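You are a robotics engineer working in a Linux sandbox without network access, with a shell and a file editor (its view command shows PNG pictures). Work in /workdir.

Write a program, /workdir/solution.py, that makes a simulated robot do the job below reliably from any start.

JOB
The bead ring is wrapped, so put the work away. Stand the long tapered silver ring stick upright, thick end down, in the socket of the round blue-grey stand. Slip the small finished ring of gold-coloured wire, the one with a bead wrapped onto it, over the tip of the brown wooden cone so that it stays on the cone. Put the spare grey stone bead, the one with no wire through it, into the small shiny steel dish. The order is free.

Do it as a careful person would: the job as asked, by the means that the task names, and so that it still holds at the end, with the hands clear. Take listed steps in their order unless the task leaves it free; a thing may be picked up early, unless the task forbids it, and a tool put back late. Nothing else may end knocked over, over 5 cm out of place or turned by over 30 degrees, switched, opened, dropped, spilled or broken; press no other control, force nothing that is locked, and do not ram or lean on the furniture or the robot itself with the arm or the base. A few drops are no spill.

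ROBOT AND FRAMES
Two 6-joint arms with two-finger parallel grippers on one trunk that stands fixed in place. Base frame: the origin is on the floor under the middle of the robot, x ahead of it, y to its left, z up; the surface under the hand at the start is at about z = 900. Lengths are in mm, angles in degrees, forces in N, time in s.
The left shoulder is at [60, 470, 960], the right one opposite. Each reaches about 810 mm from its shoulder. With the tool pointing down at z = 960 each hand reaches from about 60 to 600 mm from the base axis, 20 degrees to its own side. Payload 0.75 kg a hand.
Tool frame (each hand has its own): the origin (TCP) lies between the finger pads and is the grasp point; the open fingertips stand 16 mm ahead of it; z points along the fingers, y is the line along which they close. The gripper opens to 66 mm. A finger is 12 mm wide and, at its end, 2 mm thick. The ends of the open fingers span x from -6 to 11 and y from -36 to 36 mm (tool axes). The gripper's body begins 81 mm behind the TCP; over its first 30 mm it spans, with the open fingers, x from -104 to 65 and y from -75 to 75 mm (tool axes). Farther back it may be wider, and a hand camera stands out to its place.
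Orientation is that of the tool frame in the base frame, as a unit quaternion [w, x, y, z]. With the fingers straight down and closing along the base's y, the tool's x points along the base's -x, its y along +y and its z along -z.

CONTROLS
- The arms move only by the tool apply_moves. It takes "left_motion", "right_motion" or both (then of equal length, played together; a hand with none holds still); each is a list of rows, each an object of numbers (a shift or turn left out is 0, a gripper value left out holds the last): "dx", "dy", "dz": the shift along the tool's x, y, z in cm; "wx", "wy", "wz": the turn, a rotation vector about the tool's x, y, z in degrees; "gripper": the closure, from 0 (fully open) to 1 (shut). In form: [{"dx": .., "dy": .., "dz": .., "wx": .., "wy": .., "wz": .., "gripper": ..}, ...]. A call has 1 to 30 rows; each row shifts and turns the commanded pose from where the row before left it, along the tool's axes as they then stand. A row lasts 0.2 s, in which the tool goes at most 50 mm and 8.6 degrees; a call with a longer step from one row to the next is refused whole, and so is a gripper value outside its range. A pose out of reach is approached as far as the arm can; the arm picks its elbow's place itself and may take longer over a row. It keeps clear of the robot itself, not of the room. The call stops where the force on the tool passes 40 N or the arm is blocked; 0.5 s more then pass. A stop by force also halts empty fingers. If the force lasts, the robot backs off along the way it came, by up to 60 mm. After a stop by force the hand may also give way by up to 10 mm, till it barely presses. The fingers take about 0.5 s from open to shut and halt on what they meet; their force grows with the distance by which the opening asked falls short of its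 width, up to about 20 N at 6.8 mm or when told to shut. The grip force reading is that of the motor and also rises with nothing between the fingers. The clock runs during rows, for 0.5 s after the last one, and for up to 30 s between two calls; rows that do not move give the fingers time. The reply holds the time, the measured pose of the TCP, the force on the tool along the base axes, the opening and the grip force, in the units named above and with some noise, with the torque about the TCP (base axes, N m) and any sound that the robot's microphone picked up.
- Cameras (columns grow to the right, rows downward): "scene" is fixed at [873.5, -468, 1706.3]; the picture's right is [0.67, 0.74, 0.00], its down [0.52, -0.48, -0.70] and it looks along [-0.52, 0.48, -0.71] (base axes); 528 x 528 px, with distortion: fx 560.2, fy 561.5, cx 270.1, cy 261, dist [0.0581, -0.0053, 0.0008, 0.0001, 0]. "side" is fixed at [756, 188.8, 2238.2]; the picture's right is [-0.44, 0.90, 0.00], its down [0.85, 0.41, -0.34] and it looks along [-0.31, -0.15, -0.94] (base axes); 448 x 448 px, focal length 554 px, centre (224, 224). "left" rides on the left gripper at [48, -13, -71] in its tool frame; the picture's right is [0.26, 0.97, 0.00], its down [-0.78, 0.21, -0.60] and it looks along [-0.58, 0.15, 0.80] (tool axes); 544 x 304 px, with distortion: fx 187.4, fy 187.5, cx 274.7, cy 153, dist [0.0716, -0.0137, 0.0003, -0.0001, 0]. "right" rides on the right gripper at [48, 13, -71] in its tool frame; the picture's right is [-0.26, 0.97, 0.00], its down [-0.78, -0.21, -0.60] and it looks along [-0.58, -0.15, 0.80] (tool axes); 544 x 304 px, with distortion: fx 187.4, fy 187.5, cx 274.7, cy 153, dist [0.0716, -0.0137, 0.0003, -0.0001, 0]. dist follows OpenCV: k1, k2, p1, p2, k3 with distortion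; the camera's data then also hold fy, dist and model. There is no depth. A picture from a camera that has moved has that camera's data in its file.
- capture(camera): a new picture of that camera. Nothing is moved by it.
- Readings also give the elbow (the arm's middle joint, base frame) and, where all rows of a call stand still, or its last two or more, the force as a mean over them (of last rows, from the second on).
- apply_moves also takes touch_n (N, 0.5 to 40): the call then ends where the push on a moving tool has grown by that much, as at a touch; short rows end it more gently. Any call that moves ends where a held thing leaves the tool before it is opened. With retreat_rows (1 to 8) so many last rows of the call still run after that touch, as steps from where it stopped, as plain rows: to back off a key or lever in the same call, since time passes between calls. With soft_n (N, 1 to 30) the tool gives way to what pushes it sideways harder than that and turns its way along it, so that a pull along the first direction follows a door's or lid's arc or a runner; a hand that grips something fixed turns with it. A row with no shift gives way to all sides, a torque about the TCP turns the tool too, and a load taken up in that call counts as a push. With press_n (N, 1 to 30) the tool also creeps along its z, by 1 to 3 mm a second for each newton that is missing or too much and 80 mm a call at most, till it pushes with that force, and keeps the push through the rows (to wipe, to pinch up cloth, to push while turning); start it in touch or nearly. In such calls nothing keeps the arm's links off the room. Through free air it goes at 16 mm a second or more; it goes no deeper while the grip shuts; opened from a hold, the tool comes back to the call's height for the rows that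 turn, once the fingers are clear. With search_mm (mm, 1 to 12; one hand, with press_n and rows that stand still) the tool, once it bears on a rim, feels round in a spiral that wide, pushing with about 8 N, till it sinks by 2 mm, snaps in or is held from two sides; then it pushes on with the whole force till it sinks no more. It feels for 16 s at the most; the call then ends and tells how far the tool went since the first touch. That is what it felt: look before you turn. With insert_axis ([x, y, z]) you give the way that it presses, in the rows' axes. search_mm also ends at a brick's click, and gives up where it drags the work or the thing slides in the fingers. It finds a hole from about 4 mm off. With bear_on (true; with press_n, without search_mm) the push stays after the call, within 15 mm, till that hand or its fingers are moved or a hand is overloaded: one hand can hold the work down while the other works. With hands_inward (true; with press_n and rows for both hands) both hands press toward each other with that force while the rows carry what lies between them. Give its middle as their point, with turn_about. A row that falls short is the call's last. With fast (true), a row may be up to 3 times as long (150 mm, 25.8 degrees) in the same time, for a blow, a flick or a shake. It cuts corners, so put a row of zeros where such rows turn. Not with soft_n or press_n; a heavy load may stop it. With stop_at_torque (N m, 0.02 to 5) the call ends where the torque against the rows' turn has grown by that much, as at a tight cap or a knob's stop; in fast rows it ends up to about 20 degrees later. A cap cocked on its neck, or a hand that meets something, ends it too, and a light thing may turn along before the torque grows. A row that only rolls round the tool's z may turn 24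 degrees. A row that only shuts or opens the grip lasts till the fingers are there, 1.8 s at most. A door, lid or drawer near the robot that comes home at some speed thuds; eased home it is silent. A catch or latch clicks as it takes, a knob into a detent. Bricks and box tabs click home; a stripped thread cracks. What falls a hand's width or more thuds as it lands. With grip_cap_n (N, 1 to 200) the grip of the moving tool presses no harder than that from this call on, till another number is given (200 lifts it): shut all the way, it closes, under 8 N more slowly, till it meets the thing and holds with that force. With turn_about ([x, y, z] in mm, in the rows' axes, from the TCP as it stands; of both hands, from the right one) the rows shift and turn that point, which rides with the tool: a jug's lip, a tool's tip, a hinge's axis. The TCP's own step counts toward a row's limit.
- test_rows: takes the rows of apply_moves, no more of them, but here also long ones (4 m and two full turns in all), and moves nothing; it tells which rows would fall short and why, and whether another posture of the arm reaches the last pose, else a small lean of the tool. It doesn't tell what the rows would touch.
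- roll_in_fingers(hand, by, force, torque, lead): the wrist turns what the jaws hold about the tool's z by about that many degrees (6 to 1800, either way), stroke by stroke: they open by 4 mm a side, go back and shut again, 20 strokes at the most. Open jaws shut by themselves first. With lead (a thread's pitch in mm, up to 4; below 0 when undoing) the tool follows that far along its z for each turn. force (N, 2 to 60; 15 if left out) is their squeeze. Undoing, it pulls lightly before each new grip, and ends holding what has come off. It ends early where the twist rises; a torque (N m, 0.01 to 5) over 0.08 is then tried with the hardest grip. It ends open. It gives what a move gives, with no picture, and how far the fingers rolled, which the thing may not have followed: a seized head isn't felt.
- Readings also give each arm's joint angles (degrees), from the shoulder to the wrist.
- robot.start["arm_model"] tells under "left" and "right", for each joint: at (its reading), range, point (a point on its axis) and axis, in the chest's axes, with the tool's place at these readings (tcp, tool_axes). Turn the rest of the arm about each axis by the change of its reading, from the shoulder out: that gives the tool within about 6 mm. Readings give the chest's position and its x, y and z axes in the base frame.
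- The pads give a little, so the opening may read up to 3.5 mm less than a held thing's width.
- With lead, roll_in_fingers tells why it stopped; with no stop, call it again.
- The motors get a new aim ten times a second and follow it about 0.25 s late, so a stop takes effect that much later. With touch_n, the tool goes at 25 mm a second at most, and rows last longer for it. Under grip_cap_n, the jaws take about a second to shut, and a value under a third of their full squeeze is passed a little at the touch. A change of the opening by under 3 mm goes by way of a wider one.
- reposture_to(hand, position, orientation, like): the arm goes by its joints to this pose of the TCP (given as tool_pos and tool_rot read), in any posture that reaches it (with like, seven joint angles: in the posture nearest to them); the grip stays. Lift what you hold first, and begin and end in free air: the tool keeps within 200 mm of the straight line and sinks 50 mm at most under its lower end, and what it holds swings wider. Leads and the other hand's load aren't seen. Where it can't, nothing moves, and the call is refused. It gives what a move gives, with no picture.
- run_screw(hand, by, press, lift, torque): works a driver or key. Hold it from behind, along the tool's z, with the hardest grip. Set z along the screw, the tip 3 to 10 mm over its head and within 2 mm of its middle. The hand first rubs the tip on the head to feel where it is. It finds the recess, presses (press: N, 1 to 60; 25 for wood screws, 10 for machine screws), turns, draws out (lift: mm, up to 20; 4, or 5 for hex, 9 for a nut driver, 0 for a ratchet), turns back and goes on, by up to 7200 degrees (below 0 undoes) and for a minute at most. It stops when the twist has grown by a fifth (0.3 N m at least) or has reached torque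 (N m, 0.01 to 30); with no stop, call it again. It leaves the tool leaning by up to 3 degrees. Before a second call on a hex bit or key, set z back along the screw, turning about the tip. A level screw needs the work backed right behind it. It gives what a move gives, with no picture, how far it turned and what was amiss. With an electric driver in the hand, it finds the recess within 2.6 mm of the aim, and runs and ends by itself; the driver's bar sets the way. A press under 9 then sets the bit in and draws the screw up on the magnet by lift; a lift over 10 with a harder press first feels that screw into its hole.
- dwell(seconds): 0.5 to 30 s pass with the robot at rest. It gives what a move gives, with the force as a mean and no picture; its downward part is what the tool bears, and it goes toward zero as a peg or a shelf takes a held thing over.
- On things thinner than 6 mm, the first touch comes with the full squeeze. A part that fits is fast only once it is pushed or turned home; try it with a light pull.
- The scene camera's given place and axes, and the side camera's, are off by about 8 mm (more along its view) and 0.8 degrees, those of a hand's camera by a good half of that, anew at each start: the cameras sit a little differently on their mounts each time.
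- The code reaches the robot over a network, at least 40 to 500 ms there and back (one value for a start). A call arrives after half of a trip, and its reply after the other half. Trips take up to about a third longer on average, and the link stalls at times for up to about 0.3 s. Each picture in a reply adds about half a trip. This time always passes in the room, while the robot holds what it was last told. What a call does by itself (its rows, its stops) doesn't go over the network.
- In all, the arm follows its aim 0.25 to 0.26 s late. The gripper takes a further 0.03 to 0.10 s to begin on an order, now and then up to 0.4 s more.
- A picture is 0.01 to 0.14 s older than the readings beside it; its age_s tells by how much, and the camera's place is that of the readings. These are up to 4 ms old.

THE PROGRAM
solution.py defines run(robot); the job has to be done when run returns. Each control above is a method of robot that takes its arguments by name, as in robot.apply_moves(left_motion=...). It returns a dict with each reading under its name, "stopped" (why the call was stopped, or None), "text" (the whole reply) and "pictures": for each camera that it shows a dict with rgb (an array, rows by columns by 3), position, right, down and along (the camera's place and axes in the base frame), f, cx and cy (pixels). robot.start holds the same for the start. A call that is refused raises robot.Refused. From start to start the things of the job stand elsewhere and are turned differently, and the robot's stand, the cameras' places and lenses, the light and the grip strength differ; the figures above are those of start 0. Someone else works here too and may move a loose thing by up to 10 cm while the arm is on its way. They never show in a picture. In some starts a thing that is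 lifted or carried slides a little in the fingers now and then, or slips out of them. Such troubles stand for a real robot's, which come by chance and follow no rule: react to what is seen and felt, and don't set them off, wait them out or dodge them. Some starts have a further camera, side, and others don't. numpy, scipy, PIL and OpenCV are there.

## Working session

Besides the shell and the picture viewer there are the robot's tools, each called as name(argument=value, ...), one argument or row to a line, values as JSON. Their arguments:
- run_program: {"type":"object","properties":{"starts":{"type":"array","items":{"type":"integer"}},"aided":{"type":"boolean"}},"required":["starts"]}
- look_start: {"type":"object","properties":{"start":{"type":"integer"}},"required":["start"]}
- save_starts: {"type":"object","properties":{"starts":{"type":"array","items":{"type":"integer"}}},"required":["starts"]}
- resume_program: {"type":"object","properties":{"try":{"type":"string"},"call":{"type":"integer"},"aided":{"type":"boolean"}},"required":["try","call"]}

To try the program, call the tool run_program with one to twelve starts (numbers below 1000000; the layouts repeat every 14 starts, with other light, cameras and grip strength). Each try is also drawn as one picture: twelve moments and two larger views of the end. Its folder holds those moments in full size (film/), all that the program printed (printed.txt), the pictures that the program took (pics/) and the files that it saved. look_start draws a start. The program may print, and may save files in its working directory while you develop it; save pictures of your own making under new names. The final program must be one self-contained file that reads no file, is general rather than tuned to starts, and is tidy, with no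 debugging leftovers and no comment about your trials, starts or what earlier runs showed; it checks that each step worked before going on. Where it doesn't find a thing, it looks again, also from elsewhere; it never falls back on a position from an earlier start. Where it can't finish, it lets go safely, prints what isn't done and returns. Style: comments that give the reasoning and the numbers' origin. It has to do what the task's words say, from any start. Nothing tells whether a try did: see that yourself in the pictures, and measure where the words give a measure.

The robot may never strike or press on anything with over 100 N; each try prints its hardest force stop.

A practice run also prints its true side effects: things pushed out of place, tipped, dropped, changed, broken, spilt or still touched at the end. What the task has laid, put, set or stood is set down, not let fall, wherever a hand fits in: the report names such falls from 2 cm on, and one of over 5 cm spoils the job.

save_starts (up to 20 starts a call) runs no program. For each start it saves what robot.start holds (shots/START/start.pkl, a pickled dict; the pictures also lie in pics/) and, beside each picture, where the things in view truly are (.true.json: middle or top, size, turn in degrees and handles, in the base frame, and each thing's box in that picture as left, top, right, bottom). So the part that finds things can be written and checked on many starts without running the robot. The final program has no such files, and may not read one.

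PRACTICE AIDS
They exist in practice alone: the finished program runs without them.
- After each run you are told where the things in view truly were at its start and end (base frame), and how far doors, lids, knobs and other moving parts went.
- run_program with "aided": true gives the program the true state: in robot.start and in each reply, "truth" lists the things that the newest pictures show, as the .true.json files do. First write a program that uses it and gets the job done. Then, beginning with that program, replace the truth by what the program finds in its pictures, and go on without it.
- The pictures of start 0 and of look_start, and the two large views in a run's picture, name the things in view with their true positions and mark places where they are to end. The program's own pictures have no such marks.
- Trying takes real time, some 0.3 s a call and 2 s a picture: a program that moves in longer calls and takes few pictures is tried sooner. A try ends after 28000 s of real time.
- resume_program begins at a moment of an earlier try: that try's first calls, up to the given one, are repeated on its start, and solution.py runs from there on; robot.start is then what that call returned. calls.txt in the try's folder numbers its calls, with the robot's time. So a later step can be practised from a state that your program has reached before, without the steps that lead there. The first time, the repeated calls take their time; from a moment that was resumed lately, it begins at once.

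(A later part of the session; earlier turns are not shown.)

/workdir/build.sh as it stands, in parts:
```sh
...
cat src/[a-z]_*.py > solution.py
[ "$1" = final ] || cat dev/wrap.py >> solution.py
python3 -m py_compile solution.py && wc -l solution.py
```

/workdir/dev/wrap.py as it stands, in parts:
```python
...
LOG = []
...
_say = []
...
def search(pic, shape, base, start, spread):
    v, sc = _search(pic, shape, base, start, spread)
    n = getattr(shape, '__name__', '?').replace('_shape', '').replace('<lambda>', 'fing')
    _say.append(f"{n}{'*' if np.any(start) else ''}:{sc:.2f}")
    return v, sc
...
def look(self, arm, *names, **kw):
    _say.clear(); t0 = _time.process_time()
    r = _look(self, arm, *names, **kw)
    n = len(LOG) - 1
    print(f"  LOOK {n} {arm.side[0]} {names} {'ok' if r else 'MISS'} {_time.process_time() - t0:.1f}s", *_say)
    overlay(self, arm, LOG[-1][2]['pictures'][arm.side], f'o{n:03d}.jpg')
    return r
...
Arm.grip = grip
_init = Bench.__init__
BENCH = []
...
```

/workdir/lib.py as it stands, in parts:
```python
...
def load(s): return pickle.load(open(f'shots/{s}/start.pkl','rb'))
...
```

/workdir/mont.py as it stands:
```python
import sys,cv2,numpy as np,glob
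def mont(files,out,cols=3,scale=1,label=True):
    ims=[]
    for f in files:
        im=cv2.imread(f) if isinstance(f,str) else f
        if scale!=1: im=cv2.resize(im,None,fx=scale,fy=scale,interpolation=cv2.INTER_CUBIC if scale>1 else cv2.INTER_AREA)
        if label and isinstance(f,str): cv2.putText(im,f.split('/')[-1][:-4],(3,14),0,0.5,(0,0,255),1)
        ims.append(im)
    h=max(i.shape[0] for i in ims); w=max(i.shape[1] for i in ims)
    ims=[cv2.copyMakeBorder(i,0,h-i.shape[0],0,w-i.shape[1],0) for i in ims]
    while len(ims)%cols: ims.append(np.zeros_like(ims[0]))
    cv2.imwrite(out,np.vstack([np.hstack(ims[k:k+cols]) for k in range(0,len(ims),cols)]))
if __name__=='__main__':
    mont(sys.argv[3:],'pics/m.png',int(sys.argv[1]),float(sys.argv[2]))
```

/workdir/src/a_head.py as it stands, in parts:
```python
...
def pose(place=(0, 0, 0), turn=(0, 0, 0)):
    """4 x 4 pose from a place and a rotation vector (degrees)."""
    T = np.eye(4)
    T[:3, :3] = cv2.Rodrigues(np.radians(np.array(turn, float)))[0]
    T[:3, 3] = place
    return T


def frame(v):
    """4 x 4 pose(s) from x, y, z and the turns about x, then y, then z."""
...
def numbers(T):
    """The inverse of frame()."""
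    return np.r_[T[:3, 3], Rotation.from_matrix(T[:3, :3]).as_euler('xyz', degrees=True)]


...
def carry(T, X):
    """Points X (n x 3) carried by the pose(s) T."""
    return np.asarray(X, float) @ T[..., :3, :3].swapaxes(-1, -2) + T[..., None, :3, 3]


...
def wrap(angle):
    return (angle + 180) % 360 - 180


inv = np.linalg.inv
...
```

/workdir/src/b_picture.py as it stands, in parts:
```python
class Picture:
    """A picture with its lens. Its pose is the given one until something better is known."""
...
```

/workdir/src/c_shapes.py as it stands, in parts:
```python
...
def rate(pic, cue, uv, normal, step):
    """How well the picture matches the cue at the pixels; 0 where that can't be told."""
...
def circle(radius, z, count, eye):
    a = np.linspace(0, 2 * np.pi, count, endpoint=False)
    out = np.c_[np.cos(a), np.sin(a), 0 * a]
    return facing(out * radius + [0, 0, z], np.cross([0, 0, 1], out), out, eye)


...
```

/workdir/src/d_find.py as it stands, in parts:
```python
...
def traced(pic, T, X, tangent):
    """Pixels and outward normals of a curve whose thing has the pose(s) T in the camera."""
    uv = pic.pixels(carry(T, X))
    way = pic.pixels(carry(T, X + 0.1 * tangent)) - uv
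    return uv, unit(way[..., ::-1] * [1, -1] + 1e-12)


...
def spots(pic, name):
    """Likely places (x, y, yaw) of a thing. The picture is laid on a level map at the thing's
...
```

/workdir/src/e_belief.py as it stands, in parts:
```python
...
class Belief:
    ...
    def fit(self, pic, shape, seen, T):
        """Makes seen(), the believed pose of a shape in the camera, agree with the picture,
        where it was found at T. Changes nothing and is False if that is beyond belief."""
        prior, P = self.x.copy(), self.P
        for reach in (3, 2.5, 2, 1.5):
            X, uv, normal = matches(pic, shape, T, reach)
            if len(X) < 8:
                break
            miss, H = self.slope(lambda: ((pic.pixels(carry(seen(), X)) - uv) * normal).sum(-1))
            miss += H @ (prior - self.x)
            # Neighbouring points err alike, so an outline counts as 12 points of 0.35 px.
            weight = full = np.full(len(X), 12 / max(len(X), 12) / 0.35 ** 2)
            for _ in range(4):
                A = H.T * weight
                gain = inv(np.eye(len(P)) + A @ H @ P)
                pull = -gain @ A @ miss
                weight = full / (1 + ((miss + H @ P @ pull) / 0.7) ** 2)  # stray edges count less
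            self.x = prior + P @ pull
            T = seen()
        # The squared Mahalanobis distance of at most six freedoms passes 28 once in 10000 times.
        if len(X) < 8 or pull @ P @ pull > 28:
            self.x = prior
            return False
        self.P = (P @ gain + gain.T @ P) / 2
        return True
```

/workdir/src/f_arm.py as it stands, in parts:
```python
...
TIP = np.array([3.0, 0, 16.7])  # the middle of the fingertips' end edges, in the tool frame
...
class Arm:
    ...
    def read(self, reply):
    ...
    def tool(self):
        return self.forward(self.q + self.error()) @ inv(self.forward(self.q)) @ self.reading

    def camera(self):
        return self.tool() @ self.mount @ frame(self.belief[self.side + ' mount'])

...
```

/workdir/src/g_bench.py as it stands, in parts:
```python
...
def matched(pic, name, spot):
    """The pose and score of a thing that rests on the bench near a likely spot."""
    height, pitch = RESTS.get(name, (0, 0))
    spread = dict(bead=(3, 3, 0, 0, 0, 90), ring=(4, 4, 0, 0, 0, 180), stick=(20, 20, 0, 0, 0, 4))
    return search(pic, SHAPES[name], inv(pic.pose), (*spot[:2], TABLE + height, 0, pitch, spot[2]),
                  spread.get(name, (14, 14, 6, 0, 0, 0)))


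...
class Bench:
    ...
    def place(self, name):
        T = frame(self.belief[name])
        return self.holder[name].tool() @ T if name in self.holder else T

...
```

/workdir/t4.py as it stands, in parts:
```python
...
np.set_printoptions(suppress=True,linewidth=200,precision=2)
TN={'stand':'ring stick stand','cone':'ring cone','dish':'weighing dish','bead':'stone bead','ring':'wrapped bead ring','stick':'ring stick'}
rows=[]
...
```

```bash
cd /workdir; head -70 runs/008_start4/printed.txt | cut -c1-300
```

```text
  1 r t=4 travel<park            to=[ 300. -470. 1150.] err=[-1.  -2.  -3.2] res=[-1.2  0.1  0.6  1.   0.  -1.2] sag=[ 0.6 -0.  -0.4 -0.6 -0.   0.6] f=[4. 0. 3.] gap=65.9
  2 l t=8 travel<inspect         to=[ 435.  219. 1030.] err=[-1.   0.1 -0.8] res=[-0.1 -0.1  0.4  0.4 -0.2 -0.3] sag=[ 0.1  0.1 -0.2 -0.2  0.1  0.2] f=[-2.  1. -1.] gap=65.9
  LOOK 3 l ('cone',) ok 1.5s fing:0.96 [m2 d4.1 n60 r0.57] stand*:0.65 stand*:0.27 stand*:0.21 [m0 d1.3 n38 r0.19] cone*:0.68 [m0 d0.9 n64 r0.20] dish*:0.46 dish*:0.10 dish*:0.08 dish*:0.23 dish*:0.12 stand*:0.52 stand*:0.17 stand*:0.20 stand*:0.31 stand*:0.21
  4 l t=14 travel<inspect         to=[ 329.   40. 1030.] err=[ 1.2  0.6 -1.4] res=[-0.   0.4 -0.5 -0.3  0.5 -0.2] sag=[ 0.1 -0.2  0.  -0.1 -0.2  0.3] f=[-9. 15. -8.] gap=65.9
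  LOOK 5 l ('stand',) ok 1.1s stand:0.80 [m5 d28.5 n85 r0.23] cone:0.82 [m9 d3.2 n69 r0.32] dish*:0.81 dish*:0.12 dish*:0.53 dish*:0.10 stand*:0.84 stand*:0.27 stand*:0.04 stand*:0.24
  6 l t=20 travel<park            to=[ 301.  471. 1149.] err=[-0.7  2.1 -2.4] res=[-1.5 -0.1  0.6  1.2 -0.2 -1.1] sag=[ 0.7 -0.1 -0.3 -0.7 -0.1  0.9] f=[1. 0. 2.] gap=65.9
  7 r t=25 travel<inspect         to=[ 338.    6. 1030.] err=[-0.8  2.9  0.9] res=[ 0.6  0.3 -0.6 -0.9 -0.1  1. ] sag=[ 0.3 -0.2 -0.  -0.1  0.1  0. ] f=[-4. -7. -4.] gap=65.9
  LOOK 8 r ('stand',) ok 1.0s fing:0.98 [m3 d7.6 n60 r0.44] stand:0.79 [m3 d11.0 n85 r0.21] cone:0.91 [m2 d9.8 n85 r0.27] dish*:0.67 dish*:0.10 dish*:0.14 stand*:0.82 stand*:0.18 stand*:0.16
  9 r t=33 travel<inspect         to=[ 551. -115. 1030.] err=[-1.   3.9 -1.7] res=[ 0.1  0.8 -1.1  0.5  0.5 -0.3] sag=[ 0.2 -0.7  0.6 -0.4 -0.3  0.2] f=[16. 11.  8.] gap=65.9
  LOOK 10 r ('stick',) MISS 1.5s dish*:0.16 dish*:0.06 stand*:0.20 stand*:0.12 lying_stick*:0.37 lying_stick*:0.44
 11 r t=37 travel<inspect         to=[ 620. -156. 1030.] err=[-0.1  0.8 -4.8] res=[ 0.1  0.2  0.3 -0.1 -0.1  0.5] sag=[ 0.1 -0.8  0.4 -0.4 -0.2 -0.1] f=[ 1. -0. -1.] gap=65.9
  LOOK 12 r ('stick',) MISS 1.9s dish*:0.09 dish*:0.06 dish*:0.32 stand*:0.19 stand*:0.26 stand*:0.10 lying_stick*:0.29 lying_stick*:0.27 lying_stick*:0.30 lying_stick*:0.55
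 13 r t=44 travel<park            to=[ 300. -470. 1150.] err=[-3.6 -2.6 -0.6] res=[-1.2 -0.9  0.9  0.7 -0.4 -1.4] sag=[ 0.7 -0.3 -0.1 -0.7  0.1  0.5] f=[4. 1. 3.] gap=65.9
 16 r t=51 travel<inspect         to=[ 290. -525. 1030.] err=[-0.5  1.8 -0.3] res=[ 0.2 -0.3  0.3  0.3 -0.2 -0. ] sag=[ 0.6 -0.1 -0.3 -0.9  0.2  0.6] f=[ 3. -2.  2.] gap=65.9
  LOOK 17 r ('stick',) MISS 2.7s dish*:0.12 dish*:0.12 dish*:0.19 dish*:0.10 dish*:0.09 dish*:0.09 stand*:0.24 stand*:0.18 stand*:0.17 stand*:0.19 stand*:0.22 stand*:0.23 lying_stick*:0.04 lying_stick*:0.24 lying_stick*:0.30
 18 r t=57 travel<inspect         to=[ 420. -525. 1030.] err=[-0.9  0.4 -3.2] res=[ 0.   0.4  0.1  0.1  0.3 -0.2] sag=[ 0.6 -0.3 -0.4 -0.9  0.   0.7] f=[-6. -0. -4.] gap=65.9
  LOOK 19 r ('stick',) MISS 2.8s dish*:0.15 dish*:0.10 dish*:0.11 dish*:0.09 dish*:0.09 dish*:0.14 stand*:0.17 stand*:0.21 stand*:0.23 stand*:0.17 stand*:0.01 stand*:0.21 lying_stick*:0.02 lying_stick*:0.12 lying_stick*:0.04
 20 r t=64 travel<inspect         to=[ 550. -525. 1030.] err=[ 0.6  2.4 -2.5] res=[ 0.2  0.5 -0.5  0.1  0.5  0.7] sag=[ 0.5 -0.6 -0.1 -1.  -0.3  0.3] f=[ 1. -1.  1.] gap=65.9
  LOOK 21 r ('stick',) MISS 2.4s dish*:0.08 dish*:0.11 dish*:0.20 dish*:0.12 dish*:0.13 stand*:0.27 stand*:0.27 stand*:0.18 stand*:0.19 stand*:0.20 lying_stick*:0.02 lying_stick*:0.03
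 22 r t=71 travel<inspect         to=[ 290. -375. 1030.] err=[ 0.8 -0.3  1.8] res=[ 0.1 -0.7  0.2 -0.2 -0.7 -0.4] sag=[ 0.4 -0.2 -0.2 -0.8  0.1  0.6] f=[6. 1. 3.] gap=65.9
  LOOK 23 r ('stick',) MISS 2.3s dish*:0.44 dish*:0.18 dish*:0.12 dish*:0.14 dish*:0.14 stand*:0.32 stand*:0.29 stand*:0.20 stand*:0.17 stand*:0.25 lying_stick*:0.03
 24 r t=77 travel<inspect         to=[ 420. -375. 1030.] err=[-1.8  0.1  0.4] res=[ 0.  -0.2  0.2 -0.   0.2  0.5] sag=[ 0.4 -0.1 -0.4 -0.8 -0.   0.3] f=[-12.  -2.  -8.] gap=65.9
  LOOK 25 r ('stick',) MISS 2.1s dish*:0.14 dish*:0.18 dish*:0.15 dish*:0.15 dish*:0.15 stand*:0.16 stand*:0.23 stand*:0.23 stand*:0.16 stand*:0.17 lying_stick*:0.02 lying_stick*:0.20
 26 r t=83 travel<inspect         to=[ 550. -375. 1030.] err=[ 0.   0.5 -1.4] res=[ 0.1 -0.   0.3  0.1 -0.2  0.1] sag=[ 0.4 -0.1 -0.5 -0.8  0.1  0.3] f=[5. 1. 4.] gap=65.9
  LOOK 27 r ('stick',) MISS 2.3s dish*:0.10 dish*:0.16 dish*:0.08 dish*:0.15 dish*:0.17 stand*:0.24 stand*:0.24 stand*:0.20 stand*:0.20 stand*:0.22 lying_stick*:0.02 lying_stick*:0.16 lying_stick*:0.15
 28 r t=89 travel<inspect         to=[ 290. -225. 1030.] err=[1.5 1.3 1.1] res=[ 0.3  0.  -0.3 -0.6 -0.2  0.3] sag=[ 0.2 -0.1 -0.4 -0.4  0.2  0.1] f=[5. 4. 0.] gap=65.9
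  LOOK 29 r ('stick',) ok 3.3s stand:0.39 stand*:0.45 stand*:0.25 stand*:0.47 stand*:0.15 dish*:0.93 dish*:0.15 dish*:0.08 dish*:0.25 dish*:0.10 dish*:0.11 stand*:0.41 stand*:0.30 stand*:0.20 stand*:0.35 stand*:0.27 stand*:0.22 [m0 d0.6 n64 r0.30] lying_stick*:0.70 lying_stick*:0.00 [m0 d3.7 n68 r0.
 30 r t=96 travel<inspect         to=[ 299. -263. 1030.] err=[2.5 0.4 1.6] res=[-0.1  0.1 -0.3 -0.1 -0.2 -0.6] sag=[ 0.3 -0.1 -0.2 -0.4  0.3  0.5] f=[5. 5. 1.] gap=65.9
  LOOK 31 r ('dish',) ok 1.0s stand:0.25 stand*:0.45 stand*:0.31 stand*:0.27 stand*:0.25 stand*:0.15 dish:0.89 [m0 d0.4 n71 r0.36]
 32 r t=102 travel<inspect         to=[ 426. -220. 1030.] err=[-3.2  0.3  0.5] res=[ 0.3 -0.2  0.4 -0.   0.3  0.8] sag=[ 0.1  0.  -0.4 -0.3  0.2  0. ] f=[-5. -2. -1.] gap=65.9
  LOOK 33 r ('bead',) ok 1.2s stand:0.36 stand*:0.32 stand*:0.27 stand*:0.25 stand*:0.35 bead*:0.77 bead*:0.28 ring*:0.45 [m1 d1.9 n39 r0.50]
 34 r t=107 travel<approach        to=[ 431. -211.  951.] err=[0.9 1.4 0.2] res=[ 0.   0.3 -0.5  0.1  0.2 -0.1] sag=[ 0.1 -0.2 -0.1 -0.4  0.   0.1] f=[-1.  1. -1.] gap=31.7
  LOOK 35 r ('bead',) ok 0.3s bead:0.69 [m8 d4.6 n43 r0.62]
 36 r t=110 line<grasp             to=[ 428. -210.  931.] err=[ 0.8 -0.2 -1.1] res=[-0.  -0.   0.1 -0.  -0.4  0. ] sag=[ 0.1 -0.2 -0.2 -0.4  0.3  0.1] f=[ 4.  3. -1.] gap=31.7
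 37 r t=113 line<grasp             to=[ 428. -211.  914.] err=[0.2 0.  1.6] res=[-0.  -0.2 -0.  -0.1  0.1  0.2] sag=[ 0.1 -0.2 -0.2 -0.4  0.3  0.1] f=[-2. -2. -1.] gap=31.7
 38 r t=115 grasp<take_bead        to=[ 428. -211.  916.] err=[-0.6  0.1 -0. ] res=[ 0.1  0.  -0.1  0.   0.2  0. ] sag=[ 0.1 -0.2 -0.2 -0.4  0.3  0.1] f=[-5. -4. -3.] gap=31.7
  LOOK 39 r ('bead',) ok 0.3s bead:0.48 [m5 d2.8 n36 r0.69]
 40 r GRIP (0, 200) gap=10.6 gf=22.1 tip=[ 425.1 -209.8  897.5]
 41 r t=119 line<lift              to=[ 428. -211.  940.] err=[-1.1 -1.1 -4. ] res=[ 0.   0.5  0.1  0.1  0.2 -0.1] sag=[ 0.1 -0.5 -0.3 -0.4  0.2  0.1] f=[-4. -4. -6.] gap=10.6
 42 r t=124 travel<approach        to=[ 302. -259.  971.] err=[ 0.7 -0.3  2.7] res=[-0.  -0.4  0.1 -0.2 -0.1  0.1] sag=[ 0.1 -0.2 -0.3 -0.3  0.3  0.1] f=[7. 5. 2.] gap=10.5
  LOOK 43 r ('dish',) ok 0.9s stand:0.42 stand*:0.28 stand*:0.21 stand*:0.23 stand*:0.47 dish:0.72 [m1 d1.7 n54 r0.42]
 44 r t=128 line<put_bead          to=[ 302. -260.  924.] err=[0.4 1.2 2.8] res=[ 0.1 -0.4 -0.2  0.   0.1 -0.3] sag=[ 0.1 -0.2 -0.3 -0.3  0.3  0.1] f=[ 2.  3. -0.] gap=10.5
 45 r GRIP (24.5,) gap=24.4 gf=0.1 tip=[ 301.1 -261.3  910.3]
 46 r t=132 line<put_bead          to=[ 302. -260.  974.] err=[-1.6 -0.2  0.6] res=[ 0.2 -0.2  0.1  0.1  0.3 -0. ] sag=[ 0.  -0.1 -0.3 -0.4  0.1  0.1] f=[-1.  0. -2.] gap=24.4
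 47 r t=135 line<put_bead          to=[ 303. -260.  985.] err=[-0.8 -0.4  0.1] res=[ 0.1 -0.1  0.1 -0.1  0.1 -0. ] sag=[-0.  -0.1 -0.4 -0.3  0.   0.1] f=[-0.  0. -2.] gap=65.7
  LOOK 48 r ('dish',) ok 1.1s stand:0.20 stand*:0.34 stand*:0.19 stand*:0.19 stand*:0.21 stand*:0.20 stand*:0.26 dish:0.92 [m0 d0.7 n72 r0.42]
 49 r t=141 travel<park            to=[ 300. -470. 1149.] err=[-1.5 -3.5 -1.2] res=[-1.5 -0.4  0.6  0.9 -0.3 -1. ] sag=[ 0.6  0.1 -0.8 -0.8  0.2  0.7] f=[-2.  0. -4.] gap=65.7
 50 l t=145 travel<inspect         to=[ 365.  236. 1030.] err=[-0.9 -1.9  0.5] res=[ 0.5 -0.2  0.1 -0.5 -0.2  1.2] sag=[ 0.4  0.  -0.4 -0.4  0.   0.3] f=[-4.  4. -5.] gap=65.9
  LOOK 51 l ('ring',) ok 1.7s stand:0.25 stand*:0.20 stand*:0.25 stand*:0.24 cone:0.81 [m1 d1.3 n75 r0.22] ring*:0.77 ring*:0.23 ring*:0.38 ring*:0.22 [m1 d0.9 n49 r0.45]
 52 l t=152 travel<approach        to=[371. 261. 952.] err=[ 0.5 -3.2  0.7] res=[ 0.2  0.2 -0.4  0.3 -0.  -0.2] sag=[ 0.2 -0.1 -0.2 -0.6  0.   0.4] f=[ 3. -2.  2.] gap=38.2
  LOOK 53 l ('ring',) ok 0.4s ring:0.69 [m1 d1.4 n54 r0.55]
 54 l t=156 line<grasp             to=[371. 261. 931.] err=[ 1.6 -0.7  0.8] res=[ 0.   0.  -0.2 -0.1 -0.1  0.3] sag=[ 0.2 -0.1 -0.  -0.5  0.1  0.3] f=[ 4. -2.  0.] gap=38.2
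 55 l t=158 line<settle            to=[371. 261. 931.] err=[-0.1 -0.6 -0.7] res=[ 0.   0.   0.1  0.1 -0.2 -0.3] sag=[ 0.2 -0.1 -0.1 -0.5  0.3  0.4] f=[ 8. -4.  2.] gap=38.2
 56 l t=160 line<grasp             to=[371. 261. 914.] err=[ 0.5 -0.5  3. ] res=[ 0.  -0.2 -0.3 -0.   0.3  0.3] sag=[ 0.2 -0.1 -0.1 -0.5  0.3  0.4] f=[ 4. -1.  6.] gap=37.4
 57 l t=162 grasp<take_ring        to=[371. 261. 917.] err=[-0.   0.2  0.5] res=[ 0.  -0.1  0.  -0.1  0.1  0. ] sag=[ 0.2 -0.1 -0.1 -0.5  0.3  0.4] f=[ 3. -2.  2.] gap=37.5
  LOOK 58 l ('ring',) ok 0.4s ring:0.58 [m1 d0.7 n45 r0.47]
 59 l GRIP (0, 10) gap=20.1 gf=8.2 tip=[370.1 258.4 900.3]
 60 l t=168 line<lift              to=[371. 261. 942.] err=[-1.4  1.3 -3.1] res=[-0.1  0.4  0.2  0.   0.3  0.1] sag=[ 0.2 -0.3 -0.2 -0.6  0.1  0.4] f=[ 1. -1. -2.] gap=19.7
  LOOK 61 l ('ring',) ok 0.4s ring:0.74 [m1 d1.1 n47 r0.37]
 62 l t=174 travel<approach        to=[ 440.  186. 1016.] err=[-1.   0.3  2.7] res=[ 0.1 -0.4 -0.  -0.1  0.2  0.2] sag=[ 0.2 -0.1 -0.2 -0.5 -0.1  0.3] f=[ 2. -1.  2.] gap=19.7
  LOOK 63 l ('cone',) ok 0.4s stand:0.58 [m1 d2.0 n39 r0.23] cone:0.56 [m3 d1.1 n47 r0.35]
 64 l t=177 line<put_ring          to=[ 440.  186. 1000.] err=[-0.2  0.7 -0.6] res=[-0.  -0.2  0.3 -0.2 -0.1  0.2] sag=[ 0.2  0.  -0.3 -0.4  0.   0.1] f=[-10.   8.  -6.] gap=19.7
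  LOOK 65 l ('cone',) ok 1.0s stand:0.43 stand*:0.37 stand*:0.26 stand*:0.21 stand*:0.21 stand*:0.21 cone:0.58 [m1 d0.7 n55 r0.36]
 66 l t=181 line<settle            to=[ 440.  186. 1000.] err=[-0.2 -0.2 -0.3] res=[ 0.1  0.   0.1 -0.2 -0.1 -0. ] sag=[ 0.1 -0.  -0.4 -0.3  0.1  0.2] f=[-4.  3.  0.] gap=19.7
 67 l t=184 line<put_ring          to=[440. 186. 966.] err=[ 0.4 -0.5  0. ] res=[ 0.   0.2 -0.2  0.   0.2  0.4] sag=[ 0.1 -0.  -0.4 -0.3  0.1  0.2] f=[-8.  5. -4.] gap=19.7
  LOOK 68 l () ok 0.3s cone:0.57 [m0 d0.4 n50 r0.26]
 69 l GRIP (35.7,) gap=35.6 gf=0.0 tip=[438.1 187.  949.6]
TROUBLE the left arm cannot go straight there
 70 l t=188 line<run               to=[440. 185. 996.] err=[ 0.7 -0.8 -4.7] res=[ 0.   0.6 -0.   0.  -0.2 -0.1] sag=[ 0.1 -0.4 -0.4 -0.3  0.2  0.2] f=[ 9. -7.  2.] gap=35.6
 71 r t=190 line<run               to=[ 299. -473. 1179.] err=[-0.8 -2.6  0.6] res=[-0.8 -0.1 -0.   0.2  0.1 -0.2] sag=[ 1.   0.2 -0.7 -1.   0.1  0.9] f=[ 3. -0.  4.] gap=65.7
```

```bash
cd /workdir; python3 mont.py 2 0.9 runs/008_start1/o0{14,16,20,33}.jpg runs/008_start4/o0{10,12,39,58}.jpg
```

```text
(no output)
```

View /workdir/pics/m.png

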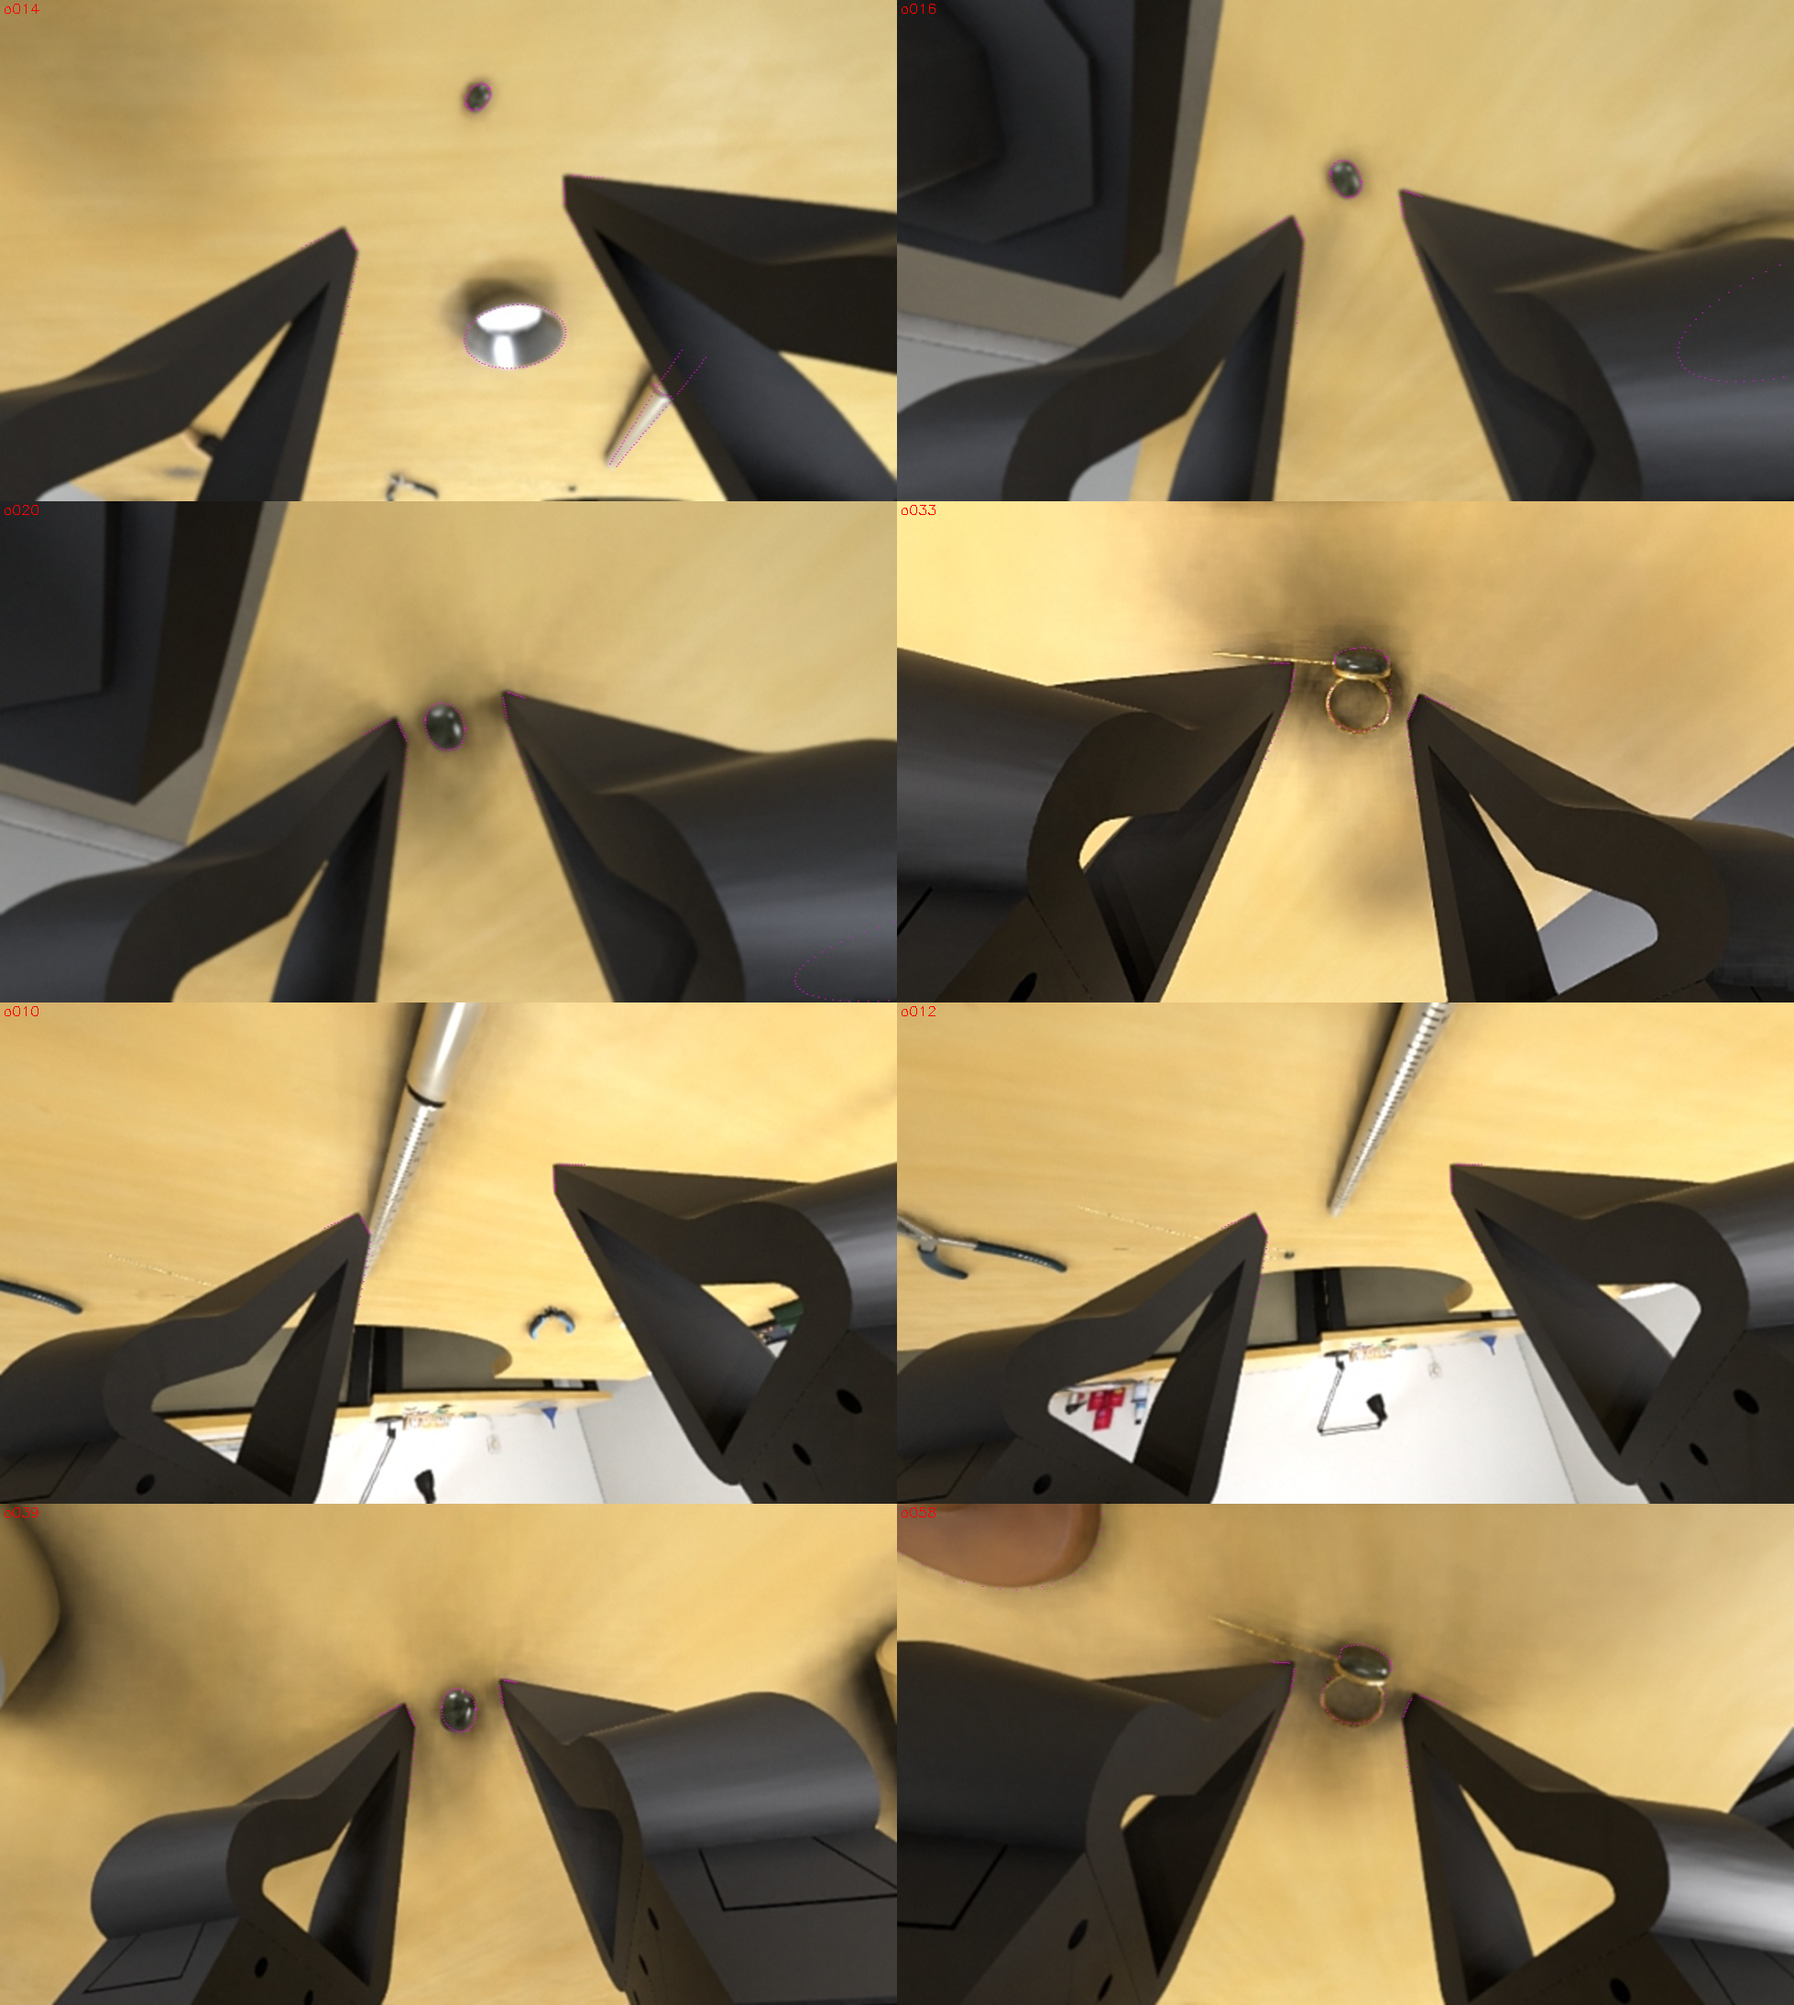

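```bash
cd /workdir; python3 - <<'E'
s=open('src/e_belief.py').read()
old=s[s.index("            # Neighbouring points err alike"):s.index("            self.x = prior + P @ pull")]
new='''            # Neighbouring points err alike, so an outline counts as 12 points of 0.35 px, and
            # blur and shadow may swell all of it by some 0.6 px.
            weight = full = np.full(len(X), 12 / max(len(X), 12) / 0.35 ** 2)
            for _ in range(4):
                swell = weight / (weight.sum() + 0.6 ** -2)
                A = H.T * weight - np.outer(H.T @ weight, swell)
                gain = inv(np.eye(len(P)) + A @ H @ P)
                pull = -gain @ A @ miss
                left = miss + H @ P @ pull
                weight = full / (1 + ((left - swell @ left) / 0.7) ** 2)  # stray edges count less
'''
s=s.replace(old,new)
open('src/e_belief.py','w').write(s)
s=open('dev/wrap.py').read()
s=s.replace("""    n = len(LOG) - 1
    print(f"  LOOK""","""    n = len(LOG) - 1; LOG[-1][1]['names'] = names
    print(f"  LOOK""")
s=s.replace("_init = Bench.__init__","""_hold = Bench.hold
def hold(self, name, arm):
    LOG[-1][1].setdefault('events', []).append(('hold', name, arm.side)); _hold(self, name, arm)
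Bench.hold = hold
_lay = Bench.lay
def lay(self, name, v):
    if name in self.holder: LOG[-1][1].setdefault('events', []).append(('lay', name, ''))
    _lay(self, name, v)
Bench.lay = lay
_init = Bench.__init__""")
s=s.replace("""    _say.append(f"{n}{'*' if np.any(start) else ''}:{sc:.2f}")""","""    if sc > 0.4 or not np.any(start): _say.append(f"{n}{'*' if np.any(start) else ''}:{sc:.2f}")""")
open('dev/wrap.py','w').write(s)
E
cat > rp.py <<'E'
"""replay(dir, upto): rebuilds the belief from a logged run with the present source."""
import glob, os, re, sys, pickle
exec(''.join(open(f).read() for f in sorted(glob.glob('/workdir/src/[a-z]_*.py')))+open('/workdir/dev/wrap.py').read())
from mont import mont
def replay(d, upto=9999, out='/tmp/rp', skip=False):
    log=pickle.load(open(f'/workdir/runs/{d}/log.pkl','rb'))
    names={int(m[1]):eval(m[2]) for m in re.finditer(r'LOOK (\d+) . (\(.*?\))',open(f'/workdir/runs/{d}/printed.txt').read())}
    class R:
        start=log[0][2]; Refused=Exception
        def capture(s,camera): return s.now
    r=R(); LOG.clear(); LOG.append(log[0]); b=Bench(r); os.makedirs(out,exist_ok=True); os.chdir(out)
    for i,(n,kw,rep) in enumerate(log[1:upto+1],1):
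        LOG.append((n,dict(kw),rep))
        if n=='capture':
            r.now=rep
            if i in names:
                a=b.arms[kw['camera']=='right']
                if skip and i==upto: a.reading=Picture(rep['pictures'][a.side]).pose@inv(a.mount); break
                b.look(a,*names[i])
        else:
            for a in b.arms: a.read(rep)
        for e,name,side in kw.get('events',[]):
            if e=='hold': b.hold(name,b.arms[side=='right']); print('HOLD',name,carry(b.holder[name].tool(),[TIP]))
            elif name in b.holder: b.lay(name,numbers(b.place(name)))
    os.chdir('/workdir')
    return b,log
def true_of(rep):
    t=rep['truth']; return {x['name']:x for x in (t['things'] if isinstance(t,dict) else t)}
def draw(data,pic,shape,T,sc=3,box=None):
    im=cv2.resize(np.ascontiguousarray(data['rgb'][...,::-1]),None,fx=sc,fy=sc,interpolation=cv2.INTER_CUBIC)
    T=inv(pic.pose)@T
    for X,t,cue in shape(inv(T)[:3,3]):
        uv,nn=traced(pic,T,X,t); m=rate(pic,cue,uv,nn,1.0)
        for u,k in zip(uv,m):
            if abs(u).max()<2000: cv2.circle(im,tuple(((u+.5)*sc-.5).round().astype(int)),1,(0,200,0) if k>.4 else (0,0,255),-1)
    return im if box is None else im[box[1]*sc:box[3]*sc,box[0]*sc:box[2]*sc]
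if __name__=='__main__':
    replay(sys.argv[1],int(sys.argv[2]) if len(sys.argv)>2 else 9999)
E
cat > t6.py <<'E'
from rp import *
ims=[]
for d,i in (('008_start4',10),('008_start4',12),('008_start1',10),('008_start4',29)):
    b,log=replay(d,i,skip=True); data=log[i][2]['pictures']['right']; pic=Picture(data); pic.pose=b.arms[1].camera()
    y=true_of(log[0][2])['ring stick']['centre'][1]
    print(spots(pic,'stick'))
    v,sc=matched(pic,'stick',(500,y,0)); print(v,sc)
    ims.append(draw(data,pic,lying_stick_shape,frame(v),4,(150,0,380,180)))
mont(ims,'pics/m.png',2)
E
python3 t6.py | grep -v LOOK
```

```text
[[ 812.65 -122.11  176.  ]
 [ 523.35 -101.89  356.  ]
 [ 555.19  356.1    72.  ]
 [ 644.81  631.9   252.  ]]
[ 496.55 -108.75  912.5     0.      1.4     0.73] 0.7134269547227822
[[ 607.   -110.      0.  ]
 [ 897.   -110.    180.  ]
 [ 794.65 -116.11  176.  ]
 [ 505.35  -95.89  356.  ]]
[ 497.4  -104.79  912.5     0.      1.4    -0.35] 0.5646222493748277
[[ 507. -208.    0.]
 [ 797. -208.  180.]
 [ 683. -210.    0.]
 [ 973. -210.  180.]]
[ 501.89 -207.45  912.5     0.      1.4     0.12] 0.7743108311310509
[[ 774.65 -118.11  176.  ]
 [ 485.35  -97.89  356.  ]
 [ 205.19   66.1    72.  ]
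 [ 294.81  341.9   252.  ]]
[ 498.34 -107.48  912.5     0.      1.4    -0.72] 0.6999890610232417
```

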